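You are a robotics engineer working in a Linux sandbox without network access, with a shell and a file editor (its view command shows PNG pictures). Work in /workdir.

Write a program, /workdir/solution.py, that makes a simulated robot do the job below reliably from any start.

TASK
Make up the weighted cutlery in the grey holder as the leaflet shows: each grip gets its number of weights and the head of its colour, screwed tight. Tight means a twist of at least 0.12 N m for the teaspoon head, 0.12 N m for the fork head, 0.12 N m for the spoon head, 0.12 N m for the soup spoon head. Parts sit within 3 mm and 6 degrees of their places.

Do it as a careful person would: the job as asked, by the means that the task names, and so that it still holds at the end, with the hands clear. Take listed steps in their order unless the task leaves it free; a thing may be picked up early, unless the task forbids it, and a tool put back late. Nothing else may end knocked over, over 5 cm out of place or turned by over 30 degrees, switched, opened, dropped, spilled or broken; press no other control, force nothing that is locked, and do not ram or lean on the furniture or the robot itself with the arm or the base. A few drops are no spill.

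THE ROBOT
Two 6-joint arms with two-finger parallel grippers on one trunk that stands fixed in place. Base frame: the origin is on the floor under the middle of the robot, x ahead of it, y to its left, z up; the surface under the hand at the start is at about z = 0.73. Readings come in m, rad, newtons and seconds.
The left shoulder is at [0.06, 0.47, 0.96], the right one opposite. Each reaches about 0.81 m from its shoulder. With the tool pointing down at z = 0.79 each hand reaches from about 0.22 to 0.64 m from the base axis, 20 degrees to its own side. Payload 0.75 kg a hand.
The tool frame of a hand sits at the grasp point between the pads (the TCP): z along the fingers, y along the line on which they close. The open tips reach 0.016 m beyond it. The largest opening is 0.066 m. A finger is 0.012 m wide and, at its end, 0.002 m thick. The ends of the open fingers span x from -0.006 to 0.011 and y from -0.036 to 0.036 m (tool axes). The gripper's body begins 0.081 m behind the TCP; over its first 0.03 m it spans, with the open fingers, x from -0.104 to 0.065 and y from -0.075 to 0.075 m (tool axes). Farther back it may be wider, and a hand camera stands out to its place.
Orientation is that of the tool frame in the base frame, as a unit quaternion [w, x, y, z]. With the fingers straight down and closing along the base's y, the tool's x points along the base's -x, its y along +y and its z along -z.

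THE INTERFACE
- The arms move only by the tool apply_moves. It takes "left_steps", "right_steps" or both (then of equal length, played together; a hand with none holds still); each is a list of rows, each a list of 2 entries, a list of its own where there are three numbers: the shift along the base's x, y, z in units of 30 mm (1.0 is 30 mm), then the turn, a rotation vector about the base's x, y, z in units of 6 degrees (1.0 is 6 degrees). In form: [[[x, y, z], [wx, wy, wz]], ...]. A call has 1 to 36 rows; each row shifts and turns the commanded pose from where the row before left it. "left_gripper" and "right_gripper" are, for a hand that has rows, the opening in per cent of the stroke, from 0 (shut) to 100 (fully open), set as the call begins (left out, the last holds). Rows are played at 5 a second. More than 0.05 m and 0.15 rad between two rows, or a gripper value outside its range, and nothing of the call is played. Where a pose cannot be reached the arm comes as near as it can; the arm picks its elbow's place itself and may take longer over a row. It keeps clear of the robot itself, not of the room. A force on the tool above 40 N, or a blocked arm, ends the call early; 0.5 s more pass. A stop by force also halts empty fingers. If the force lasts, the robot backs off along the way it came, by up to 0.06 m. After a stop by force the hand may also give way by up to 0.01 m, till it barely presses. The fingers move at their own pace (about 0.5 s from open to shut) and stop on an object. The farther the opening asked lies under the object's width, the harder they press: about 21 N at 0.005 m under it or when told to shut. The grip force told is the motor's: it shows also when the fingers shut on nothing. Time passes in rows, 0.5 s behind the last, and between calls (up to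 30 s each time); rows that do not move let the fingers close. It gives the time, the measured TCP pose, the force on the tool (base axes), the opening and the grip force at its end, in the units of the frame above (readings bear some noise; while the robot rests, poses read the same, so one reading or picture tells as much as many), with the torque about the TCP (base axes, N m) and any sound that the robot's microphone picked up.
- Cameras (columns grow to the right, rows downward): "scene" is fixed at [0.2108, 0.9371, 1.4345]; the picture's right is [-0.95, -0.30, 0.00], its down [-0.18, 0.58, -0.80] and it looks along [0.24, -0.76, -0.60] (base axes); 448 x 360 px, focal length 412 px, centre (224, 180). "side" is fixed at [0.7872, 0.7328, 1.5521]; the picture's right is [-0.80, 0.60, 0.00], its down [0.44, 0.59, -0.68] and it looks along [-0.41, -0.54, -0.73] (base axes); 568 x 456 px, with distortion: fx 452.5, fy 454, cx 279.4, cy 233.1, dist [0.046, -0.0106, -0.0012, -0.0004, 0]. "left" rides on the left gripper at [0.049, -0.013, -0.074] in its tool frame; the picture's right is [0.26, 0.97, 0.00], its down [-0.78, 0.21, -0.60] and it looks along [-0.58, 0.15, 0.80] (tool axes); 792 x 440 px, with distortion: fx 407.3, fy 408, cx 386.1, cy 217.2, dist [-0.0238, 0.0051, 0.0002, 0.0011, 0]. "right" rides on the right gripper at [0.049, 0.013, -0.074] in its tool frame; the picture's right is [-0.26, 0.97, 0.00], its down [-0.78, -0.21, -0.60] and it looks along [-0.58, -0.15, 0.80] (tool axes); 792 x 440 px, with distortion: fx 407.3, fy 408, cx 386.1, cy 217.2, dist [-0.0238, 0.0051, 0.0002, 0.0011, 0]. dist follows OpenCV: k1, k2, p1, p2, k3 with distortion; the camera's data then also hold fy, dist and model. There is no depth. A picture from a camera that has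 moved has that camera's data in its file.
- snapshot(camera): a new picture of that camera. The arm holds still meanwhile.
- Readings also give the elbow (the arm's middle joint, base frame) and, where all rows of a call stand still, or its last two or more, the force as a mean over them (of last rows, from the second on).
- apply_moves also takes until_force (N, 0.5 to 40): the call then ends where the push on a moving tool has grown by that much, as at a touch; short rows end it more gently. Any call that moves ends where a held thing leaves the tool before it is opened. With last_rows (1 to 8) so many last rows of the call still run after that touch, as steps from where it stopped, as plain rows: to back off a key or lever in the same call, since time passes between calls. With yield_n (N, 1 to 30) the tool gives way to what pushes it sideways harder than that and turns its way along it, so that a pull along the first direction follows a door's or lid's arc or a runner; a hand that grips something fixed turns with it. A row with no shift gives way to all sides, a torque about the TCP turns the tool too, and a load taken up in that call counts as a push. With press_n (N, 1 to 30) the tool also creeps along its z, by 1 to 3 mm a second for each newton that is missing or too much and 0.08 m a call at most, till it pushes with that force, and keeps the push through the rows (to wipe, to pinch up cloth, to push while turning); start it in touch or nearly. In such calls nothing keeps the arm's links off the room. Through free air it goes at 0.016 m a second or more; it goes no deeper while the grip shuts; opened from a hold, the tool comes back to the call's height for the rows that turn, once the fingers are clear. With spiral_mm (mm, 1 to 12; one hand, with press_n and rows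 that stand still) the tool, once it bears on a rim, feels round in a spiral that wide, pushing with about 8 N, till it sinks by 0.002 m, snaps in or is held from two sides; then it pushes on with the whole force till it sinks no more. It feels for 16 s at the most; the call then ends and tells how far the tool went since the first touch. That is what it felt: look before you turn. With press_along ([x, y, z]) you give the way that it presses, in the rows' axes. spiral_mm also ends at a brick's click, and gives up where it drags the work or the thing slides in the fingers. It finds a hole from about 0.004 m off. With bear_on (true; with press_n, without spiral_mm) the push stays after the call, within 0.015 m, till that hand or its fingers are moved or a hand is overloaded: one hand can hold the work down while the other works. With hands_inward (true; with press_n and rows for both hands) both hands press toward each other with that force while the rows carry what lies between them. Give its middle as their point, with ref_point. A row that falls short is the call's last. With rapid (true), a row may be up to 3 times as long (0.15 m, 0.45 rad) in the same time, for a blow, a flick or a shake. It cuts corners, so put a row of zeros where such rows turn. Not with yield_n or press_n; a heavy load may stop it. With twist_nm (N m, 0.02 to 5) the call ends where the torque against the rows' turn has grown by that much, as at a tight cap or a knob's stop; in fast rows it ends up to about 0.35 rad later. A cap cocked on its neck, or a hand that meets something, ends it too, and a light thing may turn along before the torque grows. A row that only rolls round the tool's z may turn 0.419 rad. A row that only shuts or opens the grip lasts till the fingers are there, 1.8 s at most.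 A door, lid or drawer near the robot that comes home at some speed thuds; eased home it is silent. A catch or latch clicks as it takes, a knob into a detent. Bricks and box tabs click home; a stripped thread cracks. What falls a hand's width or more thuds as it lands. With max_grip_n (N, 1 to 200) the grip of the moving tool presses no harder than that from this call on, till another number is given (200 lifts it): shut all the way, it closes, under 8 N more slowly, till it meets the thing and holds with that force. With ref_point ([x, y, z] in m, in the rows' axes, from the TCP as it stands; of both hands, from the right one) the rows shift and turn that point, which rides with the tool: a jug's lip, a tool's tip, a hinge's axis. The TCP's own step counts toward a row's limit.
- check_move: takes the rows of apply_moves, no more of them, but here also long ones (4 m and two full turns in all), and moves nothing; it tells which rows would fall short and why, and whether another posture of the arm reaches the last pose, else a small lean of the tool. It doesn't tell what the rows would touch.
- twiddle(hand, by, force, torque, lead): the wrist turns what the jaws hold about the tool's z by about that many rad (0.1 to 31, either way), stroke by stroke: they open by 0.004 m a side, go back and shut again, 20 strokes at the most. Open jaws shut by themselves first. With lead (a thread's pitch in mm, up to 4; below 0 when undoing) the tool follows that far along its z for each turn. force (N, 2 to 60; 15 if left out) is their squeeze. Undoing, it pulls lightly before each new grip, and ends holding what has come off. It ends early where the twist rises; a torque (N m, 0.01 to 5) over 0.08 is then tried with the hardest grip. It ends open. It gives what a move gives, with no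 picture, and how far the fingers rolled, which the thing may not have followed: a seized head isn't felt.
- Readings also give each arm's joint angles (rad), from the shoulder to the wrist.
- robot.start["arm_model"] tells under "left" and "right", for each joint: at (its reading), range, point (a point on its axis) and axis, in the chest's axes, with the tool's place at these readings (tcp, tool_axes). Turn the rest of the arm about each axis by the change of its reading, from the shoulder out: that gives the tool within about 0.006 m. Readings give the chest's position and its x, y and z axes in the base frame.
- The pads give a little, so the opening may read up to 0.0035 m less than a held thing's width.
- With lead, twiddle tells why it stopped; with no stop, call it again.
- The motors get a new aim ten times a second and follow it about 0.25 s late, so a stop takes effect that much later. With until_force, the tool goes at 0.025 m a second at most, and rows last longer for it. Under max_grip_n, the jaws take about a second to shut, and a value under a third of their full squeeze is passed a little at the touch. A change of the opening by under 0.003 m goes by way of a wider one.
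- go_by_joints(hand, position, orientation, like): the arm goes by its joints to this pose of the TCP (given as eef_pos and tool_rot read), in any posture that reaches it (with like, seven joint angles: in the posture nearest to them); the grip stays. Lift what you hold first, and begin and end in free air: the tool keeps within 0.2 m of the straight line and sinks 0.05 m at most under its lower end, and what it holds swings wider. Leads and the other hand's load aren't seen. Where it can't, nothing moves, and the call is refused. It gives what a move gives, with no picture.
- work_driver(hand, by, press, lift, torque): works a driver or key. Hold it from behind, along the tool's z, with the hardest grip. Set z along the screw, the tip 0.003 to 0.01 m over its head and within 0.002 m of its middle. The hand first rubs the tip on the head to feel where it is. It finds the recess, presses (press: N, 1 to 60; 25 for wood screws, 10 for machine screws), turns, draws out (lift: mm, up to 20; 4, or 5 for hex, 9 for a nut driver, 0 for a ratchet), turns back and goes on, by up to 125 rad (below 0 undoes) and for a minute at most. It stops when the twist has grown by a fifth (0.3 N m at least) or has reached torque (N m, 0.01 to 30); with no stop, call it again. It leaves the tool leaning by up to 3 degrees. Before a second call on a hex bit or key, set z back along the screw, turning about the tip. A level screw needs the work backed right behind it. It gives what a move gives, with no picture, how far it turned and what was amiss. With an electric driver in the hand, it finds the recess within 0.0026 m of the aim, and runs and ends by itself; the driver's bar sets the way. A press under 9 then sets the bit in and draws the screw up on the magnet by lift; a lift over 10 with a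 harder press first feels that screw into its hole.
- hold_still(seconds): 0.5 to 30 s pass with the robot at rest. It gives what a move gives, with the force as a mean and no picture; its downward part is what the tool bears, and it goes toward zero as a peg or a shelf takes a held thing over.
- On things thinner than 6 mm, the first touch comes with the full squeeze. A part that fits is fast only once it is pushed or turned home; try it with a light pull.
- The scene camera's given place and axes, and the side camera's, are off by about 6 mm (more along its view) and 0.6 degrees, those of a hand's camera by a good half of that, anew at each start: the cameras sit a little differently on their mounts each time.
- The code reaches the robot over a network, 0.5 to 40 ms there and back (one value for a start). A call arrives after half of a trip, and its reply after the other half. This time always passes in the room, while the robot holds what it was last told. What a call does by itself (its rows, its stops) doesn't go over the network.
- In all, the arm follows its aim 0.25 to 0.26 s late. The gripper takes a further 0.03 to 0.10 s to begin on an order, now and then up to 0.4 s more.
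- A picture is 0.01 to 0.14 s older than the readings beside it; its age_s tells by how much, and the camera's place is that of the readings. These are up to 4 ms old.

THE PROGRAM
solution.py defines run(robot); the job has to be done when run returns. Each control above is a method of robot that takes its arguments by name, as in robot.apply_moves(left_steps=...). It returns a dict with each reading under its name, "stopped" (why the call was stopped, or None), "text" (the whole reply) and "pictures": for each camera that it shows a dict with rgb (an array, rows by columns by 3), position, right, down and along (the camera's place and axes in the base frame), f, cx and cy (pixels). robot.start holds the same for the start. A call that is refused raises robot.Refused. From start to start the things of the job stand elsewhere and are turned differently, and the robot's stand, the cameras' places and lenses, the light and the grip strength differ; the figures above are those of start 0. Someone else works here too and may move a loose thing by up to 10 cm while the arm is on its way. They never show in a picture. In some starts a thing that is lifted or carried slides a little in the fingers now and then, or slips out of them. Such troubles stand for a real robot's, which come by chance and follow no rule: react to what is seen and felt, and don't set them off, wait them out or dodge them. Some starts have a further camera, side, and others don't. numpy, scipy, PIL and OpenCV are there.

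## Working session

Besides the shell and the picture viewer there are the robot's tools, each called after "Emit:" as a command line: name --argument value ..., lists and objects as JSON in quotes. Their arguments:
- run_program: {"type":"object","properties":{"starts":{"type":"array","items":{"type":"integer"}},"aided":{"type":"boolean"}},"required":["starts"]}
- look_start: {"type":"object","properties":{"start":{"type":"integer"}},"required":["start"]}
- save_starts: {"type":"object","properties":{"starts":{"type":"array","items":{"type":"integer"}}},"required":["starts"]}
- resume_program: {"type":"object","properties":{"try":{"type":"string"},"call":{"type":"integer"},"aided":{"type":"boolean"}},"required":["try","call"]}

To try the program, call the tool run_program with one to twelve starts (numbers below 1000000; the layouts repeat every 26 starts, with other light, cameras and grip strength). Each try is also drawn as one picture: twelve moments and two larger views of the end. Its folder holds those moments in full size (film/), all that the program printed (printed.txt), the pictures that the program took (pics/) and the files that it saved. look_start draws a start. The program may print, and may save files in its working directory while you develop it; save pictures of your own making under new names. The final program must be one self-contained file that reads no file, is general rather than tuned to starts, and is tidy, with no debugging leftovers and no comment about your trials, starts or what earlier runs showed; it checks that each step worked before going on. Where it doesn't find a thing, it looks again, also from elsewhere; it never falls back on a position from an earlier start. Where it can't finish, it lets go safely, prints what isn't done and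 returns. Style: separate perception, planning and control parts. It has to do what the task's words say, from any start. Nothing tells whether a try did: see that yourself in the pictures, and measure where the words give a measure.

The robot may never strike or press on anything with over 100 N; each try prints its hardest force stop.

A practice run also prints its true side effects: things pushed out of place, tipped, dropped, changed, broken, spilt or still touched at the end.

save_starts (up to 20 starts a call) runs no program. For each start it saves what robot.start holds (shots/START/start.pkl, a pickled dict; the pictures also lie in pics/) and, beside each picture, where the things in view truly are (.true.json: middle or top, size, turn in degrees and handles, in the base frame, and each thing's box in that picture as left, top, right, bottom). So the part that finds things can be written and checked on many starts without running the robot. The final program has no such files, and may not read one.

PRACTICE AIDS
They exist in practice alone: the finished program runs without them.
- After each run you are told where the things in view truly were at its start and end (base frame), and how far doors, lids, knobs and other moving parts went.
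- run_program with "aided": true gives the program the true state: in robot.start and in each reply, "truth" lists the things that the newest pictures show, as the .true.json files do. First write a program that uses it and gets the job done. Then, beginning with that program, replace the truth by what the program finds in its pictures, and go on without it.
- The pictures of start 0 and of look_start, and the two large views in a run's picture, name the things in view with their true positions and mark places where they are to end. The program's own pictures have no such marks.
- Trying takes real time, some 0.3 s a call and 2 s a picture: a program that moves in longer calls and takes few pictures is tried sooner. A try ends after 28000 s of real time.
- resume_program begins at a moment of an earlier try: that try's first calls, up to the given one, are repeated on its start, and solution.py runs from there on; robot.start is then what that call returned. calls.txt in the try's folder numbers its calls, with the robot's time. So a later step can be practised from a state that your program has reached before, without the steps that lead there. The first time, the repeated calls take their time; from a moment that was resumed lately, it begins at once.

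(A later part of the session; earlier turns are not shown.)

View /workdir/tmp/v.png

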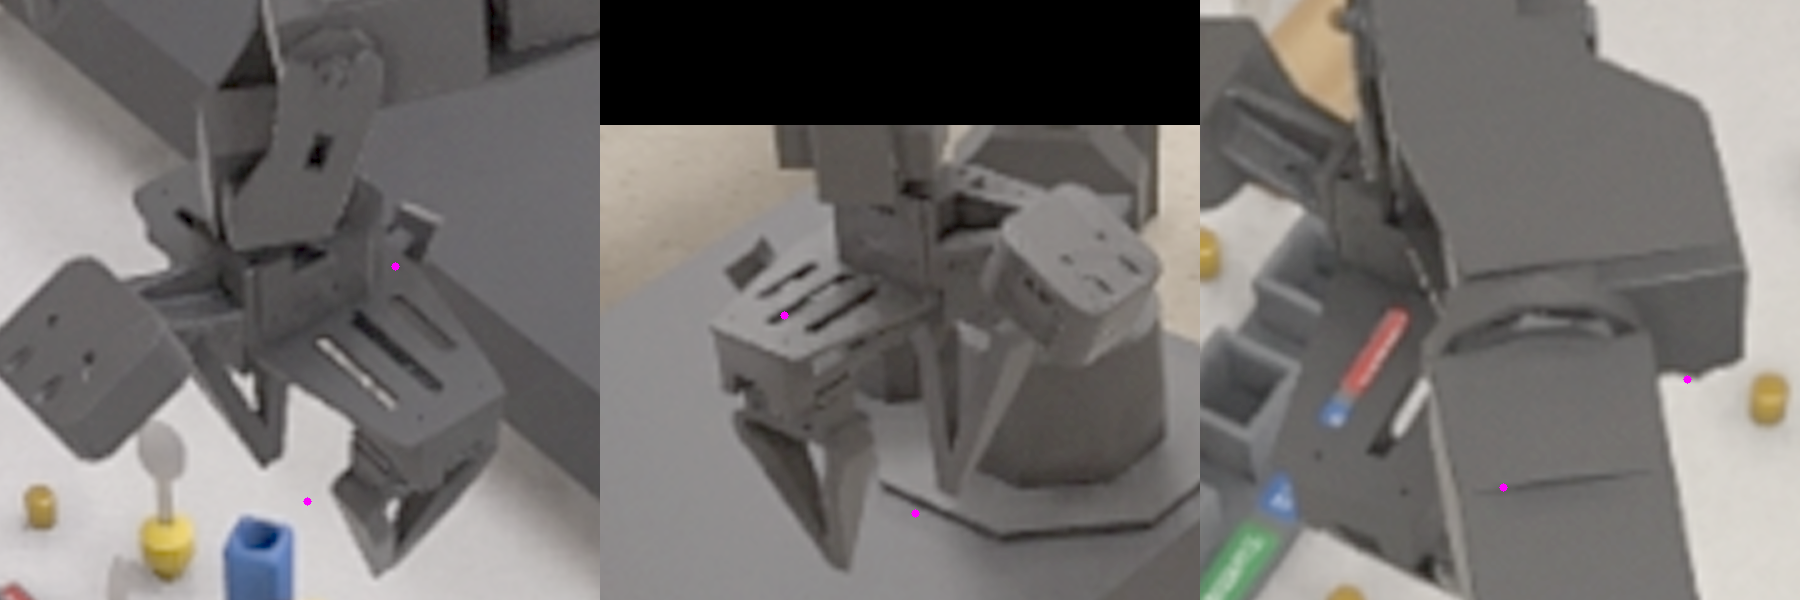

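```bash
cd /workdir && wc -l src/*.py tools/*.py && cat src/a_common.py src/b_kinematics.py
```

```text
   153 src/a_common.py
   144 src/b_kinematics.py
   323 src/c_vision.py
   458 src/d_world.py
   481 src/e_planning.py
   166 src/f_control.py
   296 src/g_job.py
   145 src/h_run.py
    98 tools/ba.py
     8 tools/build.py
    18 tools/col.py
    49 tools/dev.py
    40 tools/dims.py
     8 tools/ed.py
    36 tools/exp_head.py
    38 tools/exp_kin.py
    25 tools/fing.py
    43 tools/fing2.py
    47 tools/fitkin.py
    31 tools/lib.py
    20 tools/m1.py
    12 tools/m2.py
    67 tools/off.py
    83 tools/plansim.py
    10 tools/undef.py
  2799 total
"""Makes up the weighted cutlery: grips into the holder, weights into the grips, heads screwed on.

Parts of this file: geometry, kinematics, perception, planning, control, and the job itself.
Lengths are in m, angles in rad, and a pose is a 4 x 4 matrix. A part's own frame has its origin
in the middle of its foot and z along its length.
"""
import functools
import itertools
from collections import deque, namedtuple

import cv2
import numpy as np
import scipy.sparse as sparse
from scipy.sparse.linalg import spsolve
from scipy.spatial import ConvexHull
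from scipy.spatial.transform import Rotation

MM = 0.001
DEG = np.pi / 180
HANDS = ("left", "right")
EX, EY, EZ = np.eye(3)
TABLE_Z = 0.73
TABLE_AREA = np.array([[0.20, -0.58], [0.86, 0.68]])

# What the leaflet asks for, in the order of its steps and of the holder's sockets.
RECIPE = {"yellow": 1, "green": 2, "blue": 3, "red": 4}

# Sizes of the parts.
GRIP_SIDE, GRIP_LENGTH = 28 * MM, 108 * MM
WEIGHT_RADIUS, WEIGHT_LENGTH = 7.5 * MM, 19.6 * MM
STUB_RADIUS, STUB_LENGTH = 7.5 * MM, 14.2 * MM
THREAD_PITCH, THREAD_LENGTH = 2 * MM, 6 * MM
COLLAR_RADIUS, COLLAR_TOP = 13.7 * MM, 29.8 * MM
HEAD_LENGTH = {"yellow": 103 * MM, "green": 123 * MM, "blue": 119 * MM, "red": 115 * MM}
BOWL_RADIUS = {"yellow": 13 * MM, "green": 13 * MM, "blue": 19 * MM, "red": 23 * MM}
SOCKET_PITCH, SOCKET_SIDE, SOCKET_RIM, PLATE_TOP = 66 * MM, 40.8 * MM, 39.3 * MM, 8 * MM
RACK_SIZE = np.array([46.5, 233.6, 22]) * MM
LEAFLET_SIZE, LEAFLET_LEAN = (0.42, 0.30), 30 * DEG


# ======================================================================================
# Geometry
# ======================================================================================

def rotation(vector):
    """Rotation matrices from rotation vectors of any leading shape."""
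    vector = np.asarray(vector, float)
    return Rotation.from_rotvec(vector.reshape(-1, 3)).as_matrix().reshape(vector.shape + (3,))


def rotation_vector(matrix):
    return Rotation.from_matrix(matrix.reshape(-1, 3, 3)).as_rotvec().reshape(matrix.shape[:-1])


def about(axis, angle):
    return rotation(np.multiply.outer(angle, axis))


def transposed(matrix):
    return np.swapaxes(matrix, -1, -2)


def times(matrix, vector):
    return np.einsum("...ij,...j->...i", matrix, vector)


def unit(vector):
    return vector / np.maximum(np.linalg.norm(vector, axis=-1, keepdims=True), 1e-12)


def wrapped(angle, period=2 * np.pi):
    return (angle + period / 2) % period - period / 2


def pose(turn=np.eye(3), place=(0.0, 0.0, 0.0)):
    place = np.asarray(place, float)
    out = np.zeros(np.broadcast_shapes(turn.shape[:-2], place.shape[:-1]) + (4, 4))
    out[..., :3, :3], out[..., :3, 3], out[..., 3, 3] = turn, place, 1.0
    return out


def inverse(frame):
    turn = transposed(frame[..., :3, :3])
    return pose(turn, -times(turn, frame[..., :3, 3]))


def carried(frame, points):
    """Points of a frame, expressed in the frame's parent."""
    return points @ transposed(frame[..., :3, :3]) + (
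        frame[..., :3, 3] if np.ndim(points) == 1 else frame[..., None, :3, 3])


def shifted(frame, offset):
    return pose(frame[..., :3, :3], frame[..., :3, 3] + offset)


def nudged(frame, twist):
    """The frame turned about its own origin by twist[:3] and shifted by twist[3:]."""
    return pose(rotation(twist[..., :3]) @ frame[..., :3, :3], frame[..., :3, 3] + twist[..., 3:])


def difference(frame, base):
    """The twist that nudges base onto frame."""
    turn = rotation_vector(frame[..., :3, :3] @ transposed(base[..., :3, :3]))
    return np.concatenate([turn, frame[..., :3, 3] - base[..., :3, 3]], -1)


def turned_about(frame, point, turn):
    return pose(turn @ frame[..., :3, :3], point + times(turn, frame[..., :3, 3] - point))


def aligning(source, target):
    """The smallest rotation that takes one unit vector onto another."""
    cross = np.cross(source, target)
    return rotation(unit(cross) * np.arctan2(np.linalg.norm(cross), source @ target))


def heading(vector):
    return np.arctan2(vector[..., 1], vector[..., 0])


def cross_matrix(vector):
    return np.cross(np.eye(3), vector[..., None, :])


def grid(*axes):
    return np.stack(np.meshgrid(*axes, indexing="ij"), -1).reshape(-1, len(axes))


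def box(low, high):
    return grid(*zip(low, high)).astype(float)


def lathe(profile, sides=24):
    """Corners of a body of revolution about z with the given (radius, z) profile."""
    angles = np.arange(sides) * 2 * np.pi / sides
    return np.concatenate([np.c_[r * np.cos(angles), r * np.sin(angles), np.full(sides, z)]
                           for r, z in profile])


def rounded_box(low, high, radius):
    ball = lathe([(np.cos(a), np.sin(a)) for a in np.linspace(-np.pi / 2, np.pi / 2, 7)], 12)
    corners = box(np.add(low, radius), np.subtract(high, radius))
    points = (corners[:, None] + radius * ball).reshape(-1, 3)
    return points[ConvexHull(points).vertices]


def faces(corners):
    """The planes (n, c) of a convex body, n . x + c <= 0 inside, padded to twelve."""
    planes = np.unique(np.round(ConvexHull(corners).equations, 6), axis=0)
    return np.resize(planes, (12, 4))


# ======================================================================================
# Kinematics
# ======================================================================================

FINGER_END = 15.5 * MM
PAD_X = 3.5 * MM


def finger_bodies(width):
    """Corners of the convex pieces of both fingers in the tool frame, at an opening."""
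    blade = np.array([[x, y, FINGER_END] for x in (-0.5 * MM, 9 * MM) for y in (0, 2 * MM)]
                     + [[x, y, -81 * MM] for x in (-35 * MM, 29 * MM) for y in (0, 43 * MM)])
    knuckle = box(np.array([10, 0, -81]) * MM, np.array([36, 45, -42]) * MM)
    return [(piece + EY * width / 2) * [1, side, 1] for piece in (blade, knuckle) for side in (-1, 1)]


def tool_turn(azimuth, lean):
    """Fingers down, then leaned to point towards the azimuth; they close along a level line."""
    return about(EZ, azimuth) @ about(EY, np.pi - np.asarray(lean, float))


class Arm:
    """One arm: its nominal chain, and what the pictures have shown about how it departs from it.

    errors holds six joint offsets, the sag of the three pitch joints under their load, a shift of
    the shoulder, and the turn and shift of the camera on its mount.
    """

    SPREAD = np.r_[np.array([1.5, 0.8, 1.0, 4.0, 1.0, 4.0, 0.05, 0.3, 0.6]) * DEG,
                   np.array([6, 6, 6]) * MM, np.full(3, 0.3 * DEG), np.full(3, 3.5 * MM)]
    MOUNT = slice(12, 18)

    def __init__(self, hand, start):
        model = start["arm_model"][hand]
        points, limits = np.array(model["point"]), np.delete(model["range"], 2, 0)
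        self.hand = hand
        self.sign = np.sign(model["axis"][0][2])
        self.shoulder = points[1] + start["chest position"]
        self.low, self.high = limits.T
        upper = about(EY, -model["at"][1]) @ about(EZ, -self.sign * model["at"][0]) @ (points[3] - points[1])
        self.upper = upper * [1, 0, 1]
        self.forearm = np.linalg.norm(points[5] - points[3])
        self.wrist = np.linalg.norm(model["tcp"] - points[5])
        picture = start["pictures"][hand]
        tool = pose(np.transpose(model["tool_axes"]), start[hand + "_eef_pos"])
        self.mount = inverse(tool) @ pose(camera_axes(picture), picture["position"])
        self.errors = np.zeros(18)
        self.prior = np.zeros(18)
        self.information = np.diag(self.SPREAD ** -2.0)

    def chain(self, joints):
        """A point on each joint's axis, the axes, and the tool's pose."""
        q, s = np.moveaxis(joints, -1, 0), self.sign
        waist = about(EZ, s * q[0])
        upper = waist @ about(EY, q[1])
        fore = upper @ about(EY, q[2])
        rolled = fore @ about(EZ, s * q[3])
        tool = rolled @ about(EY, q[4]) @ about(EZ, s * q[5])
        elbow = self.shoulder + upper @ self.upper
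        wrist = elbow + fore[..., 2] * self.forearm
        shoulder = np.broadcast_to(self.shoulder, elbow.shape)
        points = np.stack([shoulder, shoulder, elbow, wrist, wrist, wrist], -2)
        axes = np.stack([s * waist[..., 2], waist[..., 1], waist[..., 1], s * fore[..., 2],
                         rolled[..., 1], s * tool[..., 2]], -2)
        return points, axes, pose(tool, wrist + tool[..., 2] * self.wrist)

    def forward(self, joints):
        return self.chain(joints)[2]

    def loads(self, joints):
        """Rough gravity torque on the shoulder, elbow and wrist pitch."""
        points, axes, tool = self.chain(joints)
        shoulder, elbow, wrist = points[..., 1, :], points[..., 2, :], points[..., 3, :]
        centres = [(shoulder + elbow) / 2, (elbow + wrist) / 2, (wrist + tool[..., :3, 3]) / 2]
        return np.stack([sum(np.sum(axes[..., j, :] * np.cross(c - points[..., j, :], -7.5 * EZ), -1)
                             for c in centres[k:]) for k, j in enumerate((1, 2, 4))], -1)

    def joint_errors(self, joints):
        out = np.zeros_like(joints) + self.errors[:6]
        out[..., [1, 2, 4]] += self.errors[6:9] * self.loads(joints)
        return out

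    def true_pose(self, joints, read=None):
        """Where the tool truly is at these joint readings; read is the finer reading of its pose."""
        bent = shifted(self.forward(joints + self.joint_errors(joints)), self.errors[9:12])
        return bent if read is None else nudged(bent, difference(read, self.forward(joints)))

    def camera_mount(self):
        return nudged(self.mount, self.errors[self.MOUNT])

    def camera(self, joints, read):
        """The camera's true poses, and how their twists change with the errors."""
        tool = self.true_pose(joints, read)
        camera = tool @ self.camera_mount()
        points, axes, _ = self.chain(joints + self.joint_errors(joints))
        slope = np.zeros((len(joints), 6, 18))
        slope[:, :3, :6] = transposed(axes)
        slope[:, 3:, :6] = transposed(np.cross(axes, camera[:, None, :3, 3] - points))
        slope[:, :, 6:9] = slope[:, :, [1, 2, 4]] * self.loads(joints)[:, None]
        slope[:, 3:, 9:12] = np.eye(3)
        slope[:, :3, 12:15] = slope[:, 3:, 15:18] = tool[:, :3, :3]
        return camera, slope

    def backward(self, tool):
        """Nominal joint angles for tool poses, elbow up and wrist bent down; NaN out of reach."""
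        wrist = tool[..., :3, 3] - tool[..., :3, 2] * self.wrist - self.shoulder
        upper, crank = np.linalg.norm(self.upper), np.arctan2(self.upper[0], self.upper[2])
        cosine = (np.sum(wrist ** 2, -1) - upper ** 2 - self.forearm ** 2) / (2 * upper * self.forearm)
        bend = np.arccos(np.clip(cosine, -1, 1))
        waist = heading(wrist)
        pitch = (np.arctan2(np.hypot(wrist[..., 0], wrist[..., 1]), wrist[..., 2]) - crank
                 - np.arctan2(self.forearm * np.sin(bend), upper + self.forearm * np.cos(bend)))
        rest = transposed(about(EZ, waist) @ about(EY, pitch + bend + crank)) @ tool[..., :3, :3]
        joints = np.stack([self.sign * waist, pitch, bend + crank, self.sign * heading(rest[..., 2]),
                           np.arccos(np.clip(rest[..., 2, 2], -1, 1)),
                           self.sign * np.arctan2(rest[..., 2, 1], -rest[..., 2, 0])], -1)
        return np.where(np.abs(cosine)[..., None] <= 1, joints, np.nan)

    def joints_for(self, tool):
        """Joint readings at which the tool truly has these poses; NaN out of reach."""
        joints = self.backward(shifted(tool, -self.errors[9:12]))
        return joints - self.joint_errors(np.nan_to_num(joints))

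    def slack(self, joints):
        """How far postures keep from the joints' ends, a stretched arm and a straight wrist."""
        ends = np.minimum(joints - self.low, self.high - joints).min(-1)
        least = np.minimum(ends, np.minimum(joints[..., 2] - 0.45, joints[..., 4] - 0.15))
        return np.nan_to_num(np.minimum(least, 1.9 - np.abs(joints[..., 3])), nan=-1.0)


def camera_axes(picture):
    axes = np.transpose([picture["right"], picture["down"], picture["along"]])
    return Rotation.from_matrix(axes).as_matrix()


def joints_read(reading, hand):
    return np.delete(reading[hand + "_joint angles"], 2)


def pose_read(reading, hand):
    turn = Rotation.from_quat(np.roll(reading[hand + "_tool_rot"], -1)).as_matrix()
    return pose(turn, reading[hand + "_eef_pos"])
```

```bash
cd /workdir && cat src/e_planning.py
```

```text
# ======================================================================================
# Planning: clearances, routes and viewpoints
# ======================================================================================

OPEN = 66 * MM
PLATFORM_FRONT, PLATFORM_TOP = 0.19, 0.84
HAND_BOXES = [box(np.multiply(low, MM), np.multiply(high, MM)) for low, high in (
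    ([-104, -75, -150], [65, 75, -81]), ([35, -28, -95], [63, 28, -66]), ([-50, -50, -245], [50, 50, -150]))]
BODY_MARGIN, FOREARM_RADIUS = 4 * MM, 45 * MM
HEADROOM = TABLE_Z + 0.135


def skin(corners, spacing):
    """Points on the faces of the box around some corners."""
    low, high = corners.min(0), corners.max(0)
    points = grid(*[np.linspace(a, b, int(np.ceil((b - a) / spacing)) + 1) for a, b in zip(low, high)])
    return points[np.any((points == low) | (points == high), 1)]


def head_profiles(colour):
    """(radius, z) profiles of the room that a head's stub, collar, stem and bowl take up as it turns."""
    top, wide = HEAD_LENGTH[colour], BOWL_RADIUS[colour]
    neck = 58 * MM
    bowl = [(max(wide * np.sin(a) ** 0.7, 4 * MM), neck + (top - neck) * (1 - np.cos(a)) / 2)
            for a in np.linspace(0, 3.14, 9)]
    if colour == "green":
        bowl = [(5 * MM, neck)] + [(wide, z) for z in np.linspace(neck + 16 * MM, top, 7)]
    return ([(STUB_RADIUS, z) for z in np.linspace(0, STUB_LENGTH, 3)],
            [(COLLAR_RADIUS, z) for z in np.linspace(STUB_LENGTH, COLLAR_TOP, 3)],
            [(5 * MM, z) for z in np.linspace(COLLAR_TOP, neck, 5)], bowl)


@functools.cache
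def bulk(kind, colour):
    """A thing as clouds of surface points, one for each convex part."""
    if kind == "head":
        return [lathe(profile, 14) for profile in head_profiles(colour)]
    if kind == "weight":
        return [lathe([(WEIGHT_RADIUS, z) for z in np.linspace(0, WEIGHT_LENGTH, 4)], 10)]
    shape = make_shape(kind, colour)
    return [skin(corners, 7.5 * MM) for corners, tint in shape.pieces if kind != "holder" or tint == DARK]


def surface(thing):
    return carried(thing.pose, np.concatenate(bulk(thing.kind, thing.colour)))


def bounding_planes(corners):
    """Twelve planes around a cloud of points that is roughly round about z."""
    normals = np.r_[lathe([(1, 0)], 8), [EZ, -EZ, EZ, -EZ]]
    return np.c_[normals, -(corners @ normals.T).max(0)]


class Figure:
    """The hand at an opening, with what it holds, as convex solids in the tool frame."""

    def __init__(self, width, load=None, held_at=None):
        pieces = finger_bodies(width) + HAND_BOXES
        solids = [faces(corners) for corners in pieces]
        margins = [0, 0, 0, 0] + [BODY_MARGIN] * len(HAND_BOXES)
        self.corners = np.concatenate(pieces)
        self.margins = np.repeat(margins, 8)
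        for cloud in bulk(load.kind, load.colour) if load else []:
            solids.append(planes_in(held_at, bounding_planes(cloud)))
            margins.append(0)
            self.corners = np.r_[self.corners, carried(held_at, cloud)]
        self.margins = np.r_[self.margins, np.zeros(len(self.corners) - len(self.margins))]
        self.solids = np.array(solids) - np.multiply.outer(margins, [0, 0, 0, 1])[:, None]


@functools.cache
def bare_hand(width):
    return Figure(width)


class Room:
    """What there is to keep clear of."""

    def __init__(self, clouds):
        self.clouds = clouds
        self.points = np.concatenate([np.zeros((0, 3)), *clouds.values()])

    @classmethod
    def of(cls, world):
        clouds = {thing: surface(thing) for thing in world.things}
        if world.leaflet is not None:
            corner, sides = world.leaflet[0], world.leaflet[[1, 2]] - world.leaflet[0]
            clouds["leaflet"] = corner + grid(np.linspace(0, 1, 32), np.linspace(0, 1, 22)) @ sides
        return cls(clouds)

    def without(self, *things):
        return Room({key: cloud for key, cloud in self.clouds.items() if key not in things})

    def along_with(self, *things):
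        return Room({**self.clouds, **{thing: surface(thing) for thing in things}})

    def forearm_clearance(self, arm, joints):
        elbows, wrists = np.moveaxis(arm.chain(joints)[0][:, 2:4], 1, 0)
        offsets = self.points[self.points[:, 2] > wrists[:, 2].min() - 2 * FOREARM_RADIUS][::3] - wrists[:, None]
        along = np.einsum("npc,nc->np", offsets, unit(elbows - wrists))
        squares = np.sum(offsets ** 2, 2) - np.clip(along, 0, arm.forearm) * along
        return np.sqrt(np.maximum(squares.min(1, initial=1.0), 0)) - FOREARM_RADIUS

    def clearance(self, figure, arm, joints):
        """For each posture, the least distance from the figure and the forearm to anything, up to 30 mm."""
        if len(joints) == 0:
            return np.zeros(0)
        tools = arm.true_pose(joints)
        corners = carried(tools, figure.corners)
        x, y, z = np.moveaxis(corners, -1, 0)
        fixed = np.minimum(np.minimum(z - TABLE_Z, np.maximum(x - PLATFORM_FRONT, z - PLATFORM_TOP)),
                           np.maximum(TABLE_AREA[1, 1] + 0.03 - y, z - 1.0))
        least = np.minimum(np.minimum((fixed - figure.margins).min(1), self.forearm_clearance(arm, joints)), 0.03)
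        planes = figure.solids.transpose(1, 0, 2).reshape(-1, 4).astype(np.float32)
        low, high = corners.min(1) - 0.03, corners.max(1) + 0.03
        points = self.points[np.all((self.points > low.min(0)) & (self.points < high.max(0)), 1)]
        own_low, own_high = figure.corners.min(0), figure.corners.max(0)
        for k, back in enumerate(inverse(tools)):
            if least[k] > 0:
                local, margin = carried(back, points), least[k] + BODY_MARGIN
                local = local[np.all((local > own_low - margin) & (local < own_high + margin), 1)]
                depths = (planes[:, :3] @ local.T.astype(np.float32) + planes[:, 3:]).reshape(12, -1)
                least[k] = depths.max(0).min(initial=least[k])
        return least


def line(start, end, step=0.01):
    """Tool poses along the straight way from one pose to another, both included."""
    twist = difference(end, start)
    count = int(max(np.linalg.norm(twist[3:]) / step, np.linalg.norm(twist[:3]) / (5 * step))) + 2
    return nudged(start, np.outer(np.linspace(0, 1, count), twist))


def arc(tool, pivot, angle):
    """Tool poses along a turn about the vertical through a point."""
    return turned_about(tool, pivot, about(EZ, np.linspace(0, angle, 12)))


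def joint_line(start, end):
    return np.linspace(start, end, int(np.abs(end - start).max() / 0.04) + 2)


def route(arm, room, figure, start, goal, wanted=0.02):
    """A way between two postures that keeps well clear, as legs of joint angles: up, across and down.

    A long way leads above the tallest parts if it can. Near its ends a way may be as tight as they
    are. Failing that, the least tight way is given.
    """
    ends = arm.true_pose(np.array([start, goal]))
    at_ends = room.clearance(figure, arm, np.array([start, goal])) - 1 * MM
    levels = ends[:, 2, 3].min() + np.arange(0, 0.33, 0.025)
    if np.linalg.norm(ends[0, :2, 3] - ends[1, :2, 3]) > 0.08:
        hanging = (ends[:, 2, 3] - carried(ends, figure.corners)[..., 2].min(1)).max()
        levels = np.r_[levels[levels >= HEADROOM + hanging], levels[levels < HEADROOM + hanging][::-1]]
    best, least_lack = None, np.inf
    for level, pull in itertools.product(levels, (0.0, 0.5)):
        legs = []
        for joints, end in zip((start, goal), ends):
            inward = unit((arm.shoulder - end[:3, 3]) * [1, 1, 0])
            rise = max(level - end[2, 3], 0.0)
            leg = arm.joints_for(line(end, shifted(end, rise * (EZ + pull * inward)))) if rise else joints[None]
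            legs.append(np.r_[joints[None], leg[1:]])
        if any(len(leg) > 1 and arm.slack(leg[1:]).min() < min(arm.slack(leg[0]), 0) - 0.05 for leg in legs):
            continue
        legs = [legs[0], joint_line(legs[0][-1], legs[1][-1]), legs[1][::-1]]
        path = np.concatenate(legs)
        apart = np.linalg.norm(difference(arm.true_pose(path)[:, None], ends) * [0.1, 0.1, 0.1, 1, 1, 1], axis=-1)
        needed = np.minimum((at_ends + 0.2 * np.maximum(apart - 0.025, 0)).min(1), wanted)
        lack = 0.0
        for k in (2, 0, 1, 3):
            spare = room.clearance(figure, arm, path[k::4])
            tight = np.any(spare < np.minimum(needed[k::4], 5 * MM))
            lack = np.inf if tight else max(lack, np.max(needed[k::4] - spare, initial=0))
            if lack >= least_lack:
                break
        if lack < least_lack:
            best, least_lack = [leg for leg in legs if len(leg) > 1], lack
        if least_lack < 2 * MM:
            break
    return best


def parking(arm):
    """A posture that keeps the hand high and out of the other arm's way."""
    return arm.joints_for(pose(tool_turn(0.0, 0.0), arm.shoulder + [0.24, 0.03 * np.sign(arm.shoulder[1]), 0.09]))


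class Lookout:
    """Chooses high viewpoints for an arm's camera that show what has been seen least."""

    def __init__(self, arm):
        self.arm = arm
        side = np.sign(arm.shoulder[1])
        choices = grid(np.arange(0.24, 0.6, 0.08), side * np.arange(-0.04, 0.6, 0.09), [1.0, 1.07],
                       np.array([-100, -50, 0, 50, 100]) * DEG, np.array([-25, -5, 15]) * DEG)
        azimuth = heading(choices[:, :2] - arm.shoulder[:2]) + choices[:, 3]
        joints = arm.joints_for(pose(tool_turn(azimuth, choices[:, 4]), choices[:, :3]))
        self.postures = joints[arm.slack(joints) > 0.15]
        self.used = deque(maxlen=8)

    def shown(self, sample, points, joints):
        """How well each posture would show each point, judged with the fingers of a sample view."""
        cameras = self.arm.true_pose(joints) @ self.arm.camera_mount()
        places = carried(inverse(cameras), points)
        pixels = sample.project(places)
        free = sample.sample(sample.free_of_fingers(), pixels, cv2.INTER_NEAREST)
        distance = np.linalg.norm(places, axis=-1)
        steep = (cameras[:, None, 2, 3] - points[:, 2]) / distance
        return free * sample.contains(pixels, 15) * (places[..., 2] > 0) * np.minimum(0.42 * steep / distance, 1)

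    def choose(self, room, sample, points, need):
        """The next posture, and how well it shows each point."""
        shown = self.shown(sample, points, self.postures)
        novelty = np.min([np.full(len(self.postures), 1.5)]
                         + [np.linalg.norm((self.postures - used) * [2, 1, 1, 1, 1, 0.5], axis=1)
                            for used in self.used], 0)
        for k in np.argsort(-(shown @ need) * novelty ** 0.5):
            if room.clearance(bare_hand(OPEN), self.arm, self.postures[k][None])[0] > 0.025:
                self.used.append(self.postures[k])
                return self.postures[k], shown[k]


# ======================================================================================
# Planning: grasps and transfers
# ======================================================================================

Grasp = namedtuple("Grasp", "height depth lean")
Pick = namedtuple("Pick", "thing arm tool held score")
Strokes = namedtuple("Strokes", "arm grasp first last")
STAND_OFF, LIFT, SPARE_OPENING = 45 * MM, 25 * MM, 18 * MM
COLLAR_GRASP, SCREW_OPENING, FIRST_TURN = (27.5 * MM, 8 * MM), 41 * MM, 30 * DEG


def tool_on_part(grasp, azimuth):
    """The tool's pose in a part's frame: the pads, at the grasp's depth, cross the axis at its height."""
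    turn = tool_turn(azimuth, grasp.lean)
    return pose(turn, EZ * grasp.height - turn @ np.array([PAD_X, 0, grasp.depth]))


def grasps_for(thing):
    """Ways to hold a part, the most natural first."""
    if thing.upright:
        leans = {"head": [50, 46, 55, 43, 60, 65]}.get(thing.kind, [10, 0, 20, 30, -10, 38, -20, 45, -30, 52])
        height, depth = {"grip": (92, 2), "weight": (14.5, 10), "head": (26, 8)}[thing.kind]
    else:
        leans = [50, 55, 60, 45, 70, 80, -40, -50]
        height, depth = {"grip": (75, 7), "weight": (13, 10), "head": (24, 7)}[thing.kind]
    return [Grasp(height * MM, depth * MM, lean * DEG) for lean in leans]


def azimuths(kind):
    return np.arange(0, 360, 90 if kind == "grip" else 10) * DEG


def opening_for(thing):
    return 2 * HALF_WIDTH[thing.kind] + SPARE_OPENING


def backed(tool, distance=STAND_OFF):
    return shifted(tool, -distance * tool[..., :3, 2])


def merits(arm, stages):
    """How good each of several candidates is; minus infinity where it can't be done.

    A stage is (room, figure, tool poses, least clearance), with one pose for each candidate.
    """
    joints = np.array([arm.joints_for(tools) for _, _, tools, _ in stages])
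    slack = arm.slack(joints).min(0)
    fit = (slack > 0.04) & (np.abs(joints - joints[0]).max((0, 2)) < 1.1)
    spare = np.full(len(slack), 10 * MM)
    for (room, figure, _, least), postures in zip(stages, joints):
        spare[fit] = np.minimum(spare[fit], room.clearance(figure, arm, postures[fit]) - least)
        fit &= spare > 0
    twist = np.nan_to_num(np.abs(joints[0][:, [3, 5]])) @ [0.25, 0.12]
    return np.where(fit, np.sqrt(np.maximum(spare, 0) / (10 * MM)) + np.minimum(slack / 0.3, 1) - twist, -np.inf)


class Place:
    """Where a part is to go: a pose on an anchor, how deep in an opening, and the turn it gets there."""

    def __init__(self, anchor, offset, depth=0.0, turn=0.0):
        self.anchor, self.offset, self.depth, self.turn = anchor, offset, depth, turn
        self.hover = depth + 16 * MM

    @classmethod
    def socket(cls, holder, colour):
        return cls(holder, pose(place=socket_place(colour)), SOCKET_RIM - PLATE_TOP)

    @classmethod
    def bore(cls, grip, kind):
        depth, turn = (6 * MM, 0.0) if kind == "weight" else (STUB_LENGTH - THREAD_LENGTH, FIRST_TURN)
        return cls(grip, pose(place=EZ * (GRIP_LENGTH - depth)), depth, turn)

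    @property
    def pose(self):
        return self.anchor.pose @ self.offset if self.anchor else self.offset

    def choices(self, arm, room, thing, held):
        """Tool poses that put a held part here, and their merits."""
        tools, turned = (self.pose @ pose(about(EZ, azimuths(thing.kind) - turn)) @ inverse(held)
                         for turn in (0.0, self.turn))
        hand, laden = bare_hand(opening_for(thing)), Figure(2 * HALF_WIDTH[thing.kind], thing, held)
        stages = [(room, hand, turned, 0.5 * MM), (room, hand, backed(turned, 30 * MM), 3 * MM),
                  (room, laden, shifted(tools, EZ * self.hover), 3 * MM),
                  (room.without(self.anchor), laden, shifted(tools, EZ * 5 * MM), 3 * MM)]
        return tools, merits(arm, stages)


def possible_picks(arms, room, thing, caution=0.0):
    """For each arm and grasp the best way to take a part; the room includes the part."""
    hand, rest = bare_hand(opening_for(thing)), room.without(thing)
    for (rank, grasp), arm, frame in itertools.product(enumerate(grasps_for(thing)), arms, thing.frames()):
        tools = frame @ tool_on_part(grasp, azimuths(thing.kind))
        scores = merits(arm, [(room, hand, tools, 1.5 * MM + caution),
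                              (room, hand, backed(tools, STAND_OFF / 2), 2 * MM + caution),
                              (room, hand, backed(tools), 4 * MM),
                              (rest, hand, shifted(tools, EZ * LIFT), 2 * MM)])
        if np.isfinite(scores.max()):
            tool = tools[scores.argmax()]
            yield Pick(thing, arm, tool, inverse(tool) @ frame, scores.max() - 0.1 * rank)


def best_pick(picks, room, place):
    """Of the picks of one part, the one that serves best for a place, or None."""
    best, best_score = None, -np.inf
    for pick in picks:
        if best_score > pick.score + 1.8:
            break
        score = pick.score + place.choices(pick.arm, room.without(pick.thing), pick.thing, pick.held)[1].max()
        if score > best_score:
            best, best_score = pick, score
    return best


def free_places(room, kind):
    """Places on the table, in reach of both arms, where a part could stand for a while; best first."""
    spots = grid(np.arange(0.27, 0.46, 0.02), np.arange(-0.40, 0.50, 0.02), [TABLE_Z])
    gaps = np.array([np.linalg.norm(room.points[::2, :2] - spot[:2], axis=1).min(initial=1.0) for spot in spots])
    scores = np.minimum(gaps, 0.08) - 0.12 * np.linalg.norm(spots[:, :2] - [0.35, 0.0], axis=1)
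    chosen = []
    for spot in spots[[k for k in np.argsort(-scores) if gaps[k] > 0.035]]:
        if all(np.linalg.norm(spot - other) > 0.05 for other in chosen):
            chosen.append(spot)
    yaws = np.array([0, 30, 60] if kind == "grip" else [0]) * DEG
    return [Place(None, pose(about(EZ, yaw), spot)) for spot in chosen[:20] for yaw in yaws]


class Mover:
    """Plans the next move, a pick and its target, in the world as it is known."""

    ORDER = ("grip", "weight", "head")

    def __init__(self, world):
        self.arms, self.room = list(world.arms.values()), Room.of(world)
        self.loose = [thing for kind in self.ORDER for thing in world.loose(kind)]
        self.grips = {colour: Thing("grip", colour, Place.socket(world.holder, colour).pose) for colour in RECIPE}

    def picks(self, room, thing, caution=0.0):
        return sorted(possible_picks(self.arms, room, thing, caution), key=lambda pick: -pick.score)

    def can_take(self, room, thing, caution=0.0):
        return any(possible_picks(self.arms, room, thing, caution))

    def can_put(self, room, thing, place):
        standing = Thing(thing.kind, thing.colour, pose())
        return any(np.isfinite(place.choices(arm, room, standing, inverse(tool_on_part(grasp, 0.0)))[1].max())
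                   for grasp in grasps_for(standing) for arm in self.arms)

    def when_due(self, room, thing):
        """A room as it will be when a part's turn comes: earlier parts used up, the holder filled."""
        earlier = self.ORDER[:self.ORDER.index(thing.kind)]
        others = [grip for grip in self.grips.values() if grip.colour != thing.colour]
        filling = {"grip": others, "weight": others, "head": [*self.grips.values(), *map(head_on, others)]}
        return room.without(*[t for t in self.loose if t.kind in earlier]).along_with(*filling[thing.kind])

    def aside(self, thing, suits):
        """A move to a free place where the part suits a purpose and can be taken again, or None."""
        picks = self.picks(self.room, thing)[:8]
        for stop in free_places(self.room, thing.kind) if picks else []:
            pick = best_pick(picks, self.room, stop)
            if pick:
                there = Thing(thing.kind, thing.colour, stop.pose)
                after = self.room.without(thing).along_with(there)
                if self.can_take(self.when_due(after, there), there, 2 * MM) and suits(after, there):
                    return pick, stop
        return None

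    def hindrances(self, spot, works, spared):
        """The fewest loose parts around a spot that have to go for works(room) to hold, nearest first."""
        distances = {t: np.linalg.norm((t.middle - spot)[:2]) for t in self.loose if t not in spared}
        gone = sorted((t for t in distances if distances[t] < 0.25), key=distances.get)
        if not works(self.room.without(*gone)):
            return []
        for thing in gone[::-1]:
            rest = [t for t in gone if t is not thing]
            gone = rest if works(self.room.without(*rest)) else gone
        return gone

    def make_way(self, spot, works, spared, depth=2):
        """A move that takes away a hindrance, or else a part that keeps one from being taken, or None."""
        for _ in range(3):
            blockers = self.hindrances(spot, works, spared)
            moves = itertools.chain(
                (self.aside(t, lambda after, _: works(after.without(*blockers))) for t in blockers),
                (self.set_free(t, spared, depth - 1) for t in blockers if depth))
            move = next(filter(None, moves), None)
            if move or not blockers:
                return move
            spared = spared + blockers[:1]
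        return None

    def set_free(self, thing, spared=(), depth=2):
        return self.make_way(thing.middle, lambda room: self.can_take(room, thing), [*spared, thing], depth)

    def towards(self, errands):
        """The next move for one of some (part, place) pairs, or None.

        If no part can go to its place at once, one is set down on the way, or room is made for it.
        """
        options = []
        for thing, place in errands:
            picks = self.picks(self.room, thing)
            pick = best_pick(picks, self.room, place)
            if pick:
                return pick, place
            options.append((thing, place, picks))
        for thing, place, picks in sorted(options, key=lambda option: not option[2]):
            if not self.can_put(self.room.without(thing), thing, place):
                move = self.make_way(place.pose[:3, 3], lambda room: self.can_put(room.without(thing), thing, place), [thing])
            elif picks:
                move = self.aside(thing, lambda after, there: best_pick(self.picks(after, there, 1 * MM), after, place))
            else:
                move = self.set_free(thing)
            if move:
                return move
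        return None

    def walled_in(self):
        """The parts that could hardly be taken any more once the holder has filled up."""
        bare = self.room.without(*self.loose)
        return [thing for thing in self.loose
                if not self.can_take(self.when_due(bare, thing).along_with(thing), thing, 1.5 * MM)]

    def clearing(self, parts):
        """The next move that gets one of some parts out into the open, or None."""
        moves = itertools.chain((self.aside(thing, lambda *_: True) for thing in parts), map(self.set_free, parts))
        return next(filter(None, moves), None)


def plan_strokes(arms, room, grip):
    """The arm, grasp and widest range of azimuths for turning a grip's head; the room is without that head."""
    head, hand = head_on(grip), bare_hand(SCREW_OPENING)
    room, best, widest = room.along_with(head), None, 15 * DEG
    angles = np.arange(180, -180, -5) * DEG
    for lean, arm in itertools.product((50, 46, 57, 65), arms):
        grasp = Grasp(*COLLAR_GRASP, lean * DEG)
        tools = head.pose @ tool_on_part(grasp, angles)
        joints = arm.joints_for(tools)
        fit = (arm.slack(joints) > 0.12) & (np.abs(joints - np.roll(joints, 1, 0)).max(1) < 0.25)
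        fit[fit] = room.clearance(hand, arm, joints[fit]) > 3 * MM
        for good, run in itertools.groupby(range(len(angles)), lambda k: fit[k]):
            run = list(run)
            excess = max(len(run) - 29, 0) // 2
            first, last = angles[run[excess]], angles[run[-1 - excess]]
            if good and first - last > widest + 6 * DEG:
                entry = backed(head.pose @ tool_on_part(grasp, np.array([(first + last) / 2])))
                if np.isfinite(merits(arm, [(room, hand, entry, 4 * MM)])[0]):
                    best, widest = Strokes(arm, grasp, first, last), first - last
    return best


def head_order(arms, room, grips):
    """The order of the heads in which the finished ones hinder the turning of the others least."""
    @functools.cache
    def effort(grip, before):
        strokes = plan_strokes(arms, room.along_with(*map(head_on, before)), grip)
        return 1 / (strokes.first - strokes.last) if strokes else 100.0

    return min(itertools.permutations(grips),
               key=lambda order: sum(effort(grip, frozenset(order[:k])) for k, grip in enumerate(order)))
```

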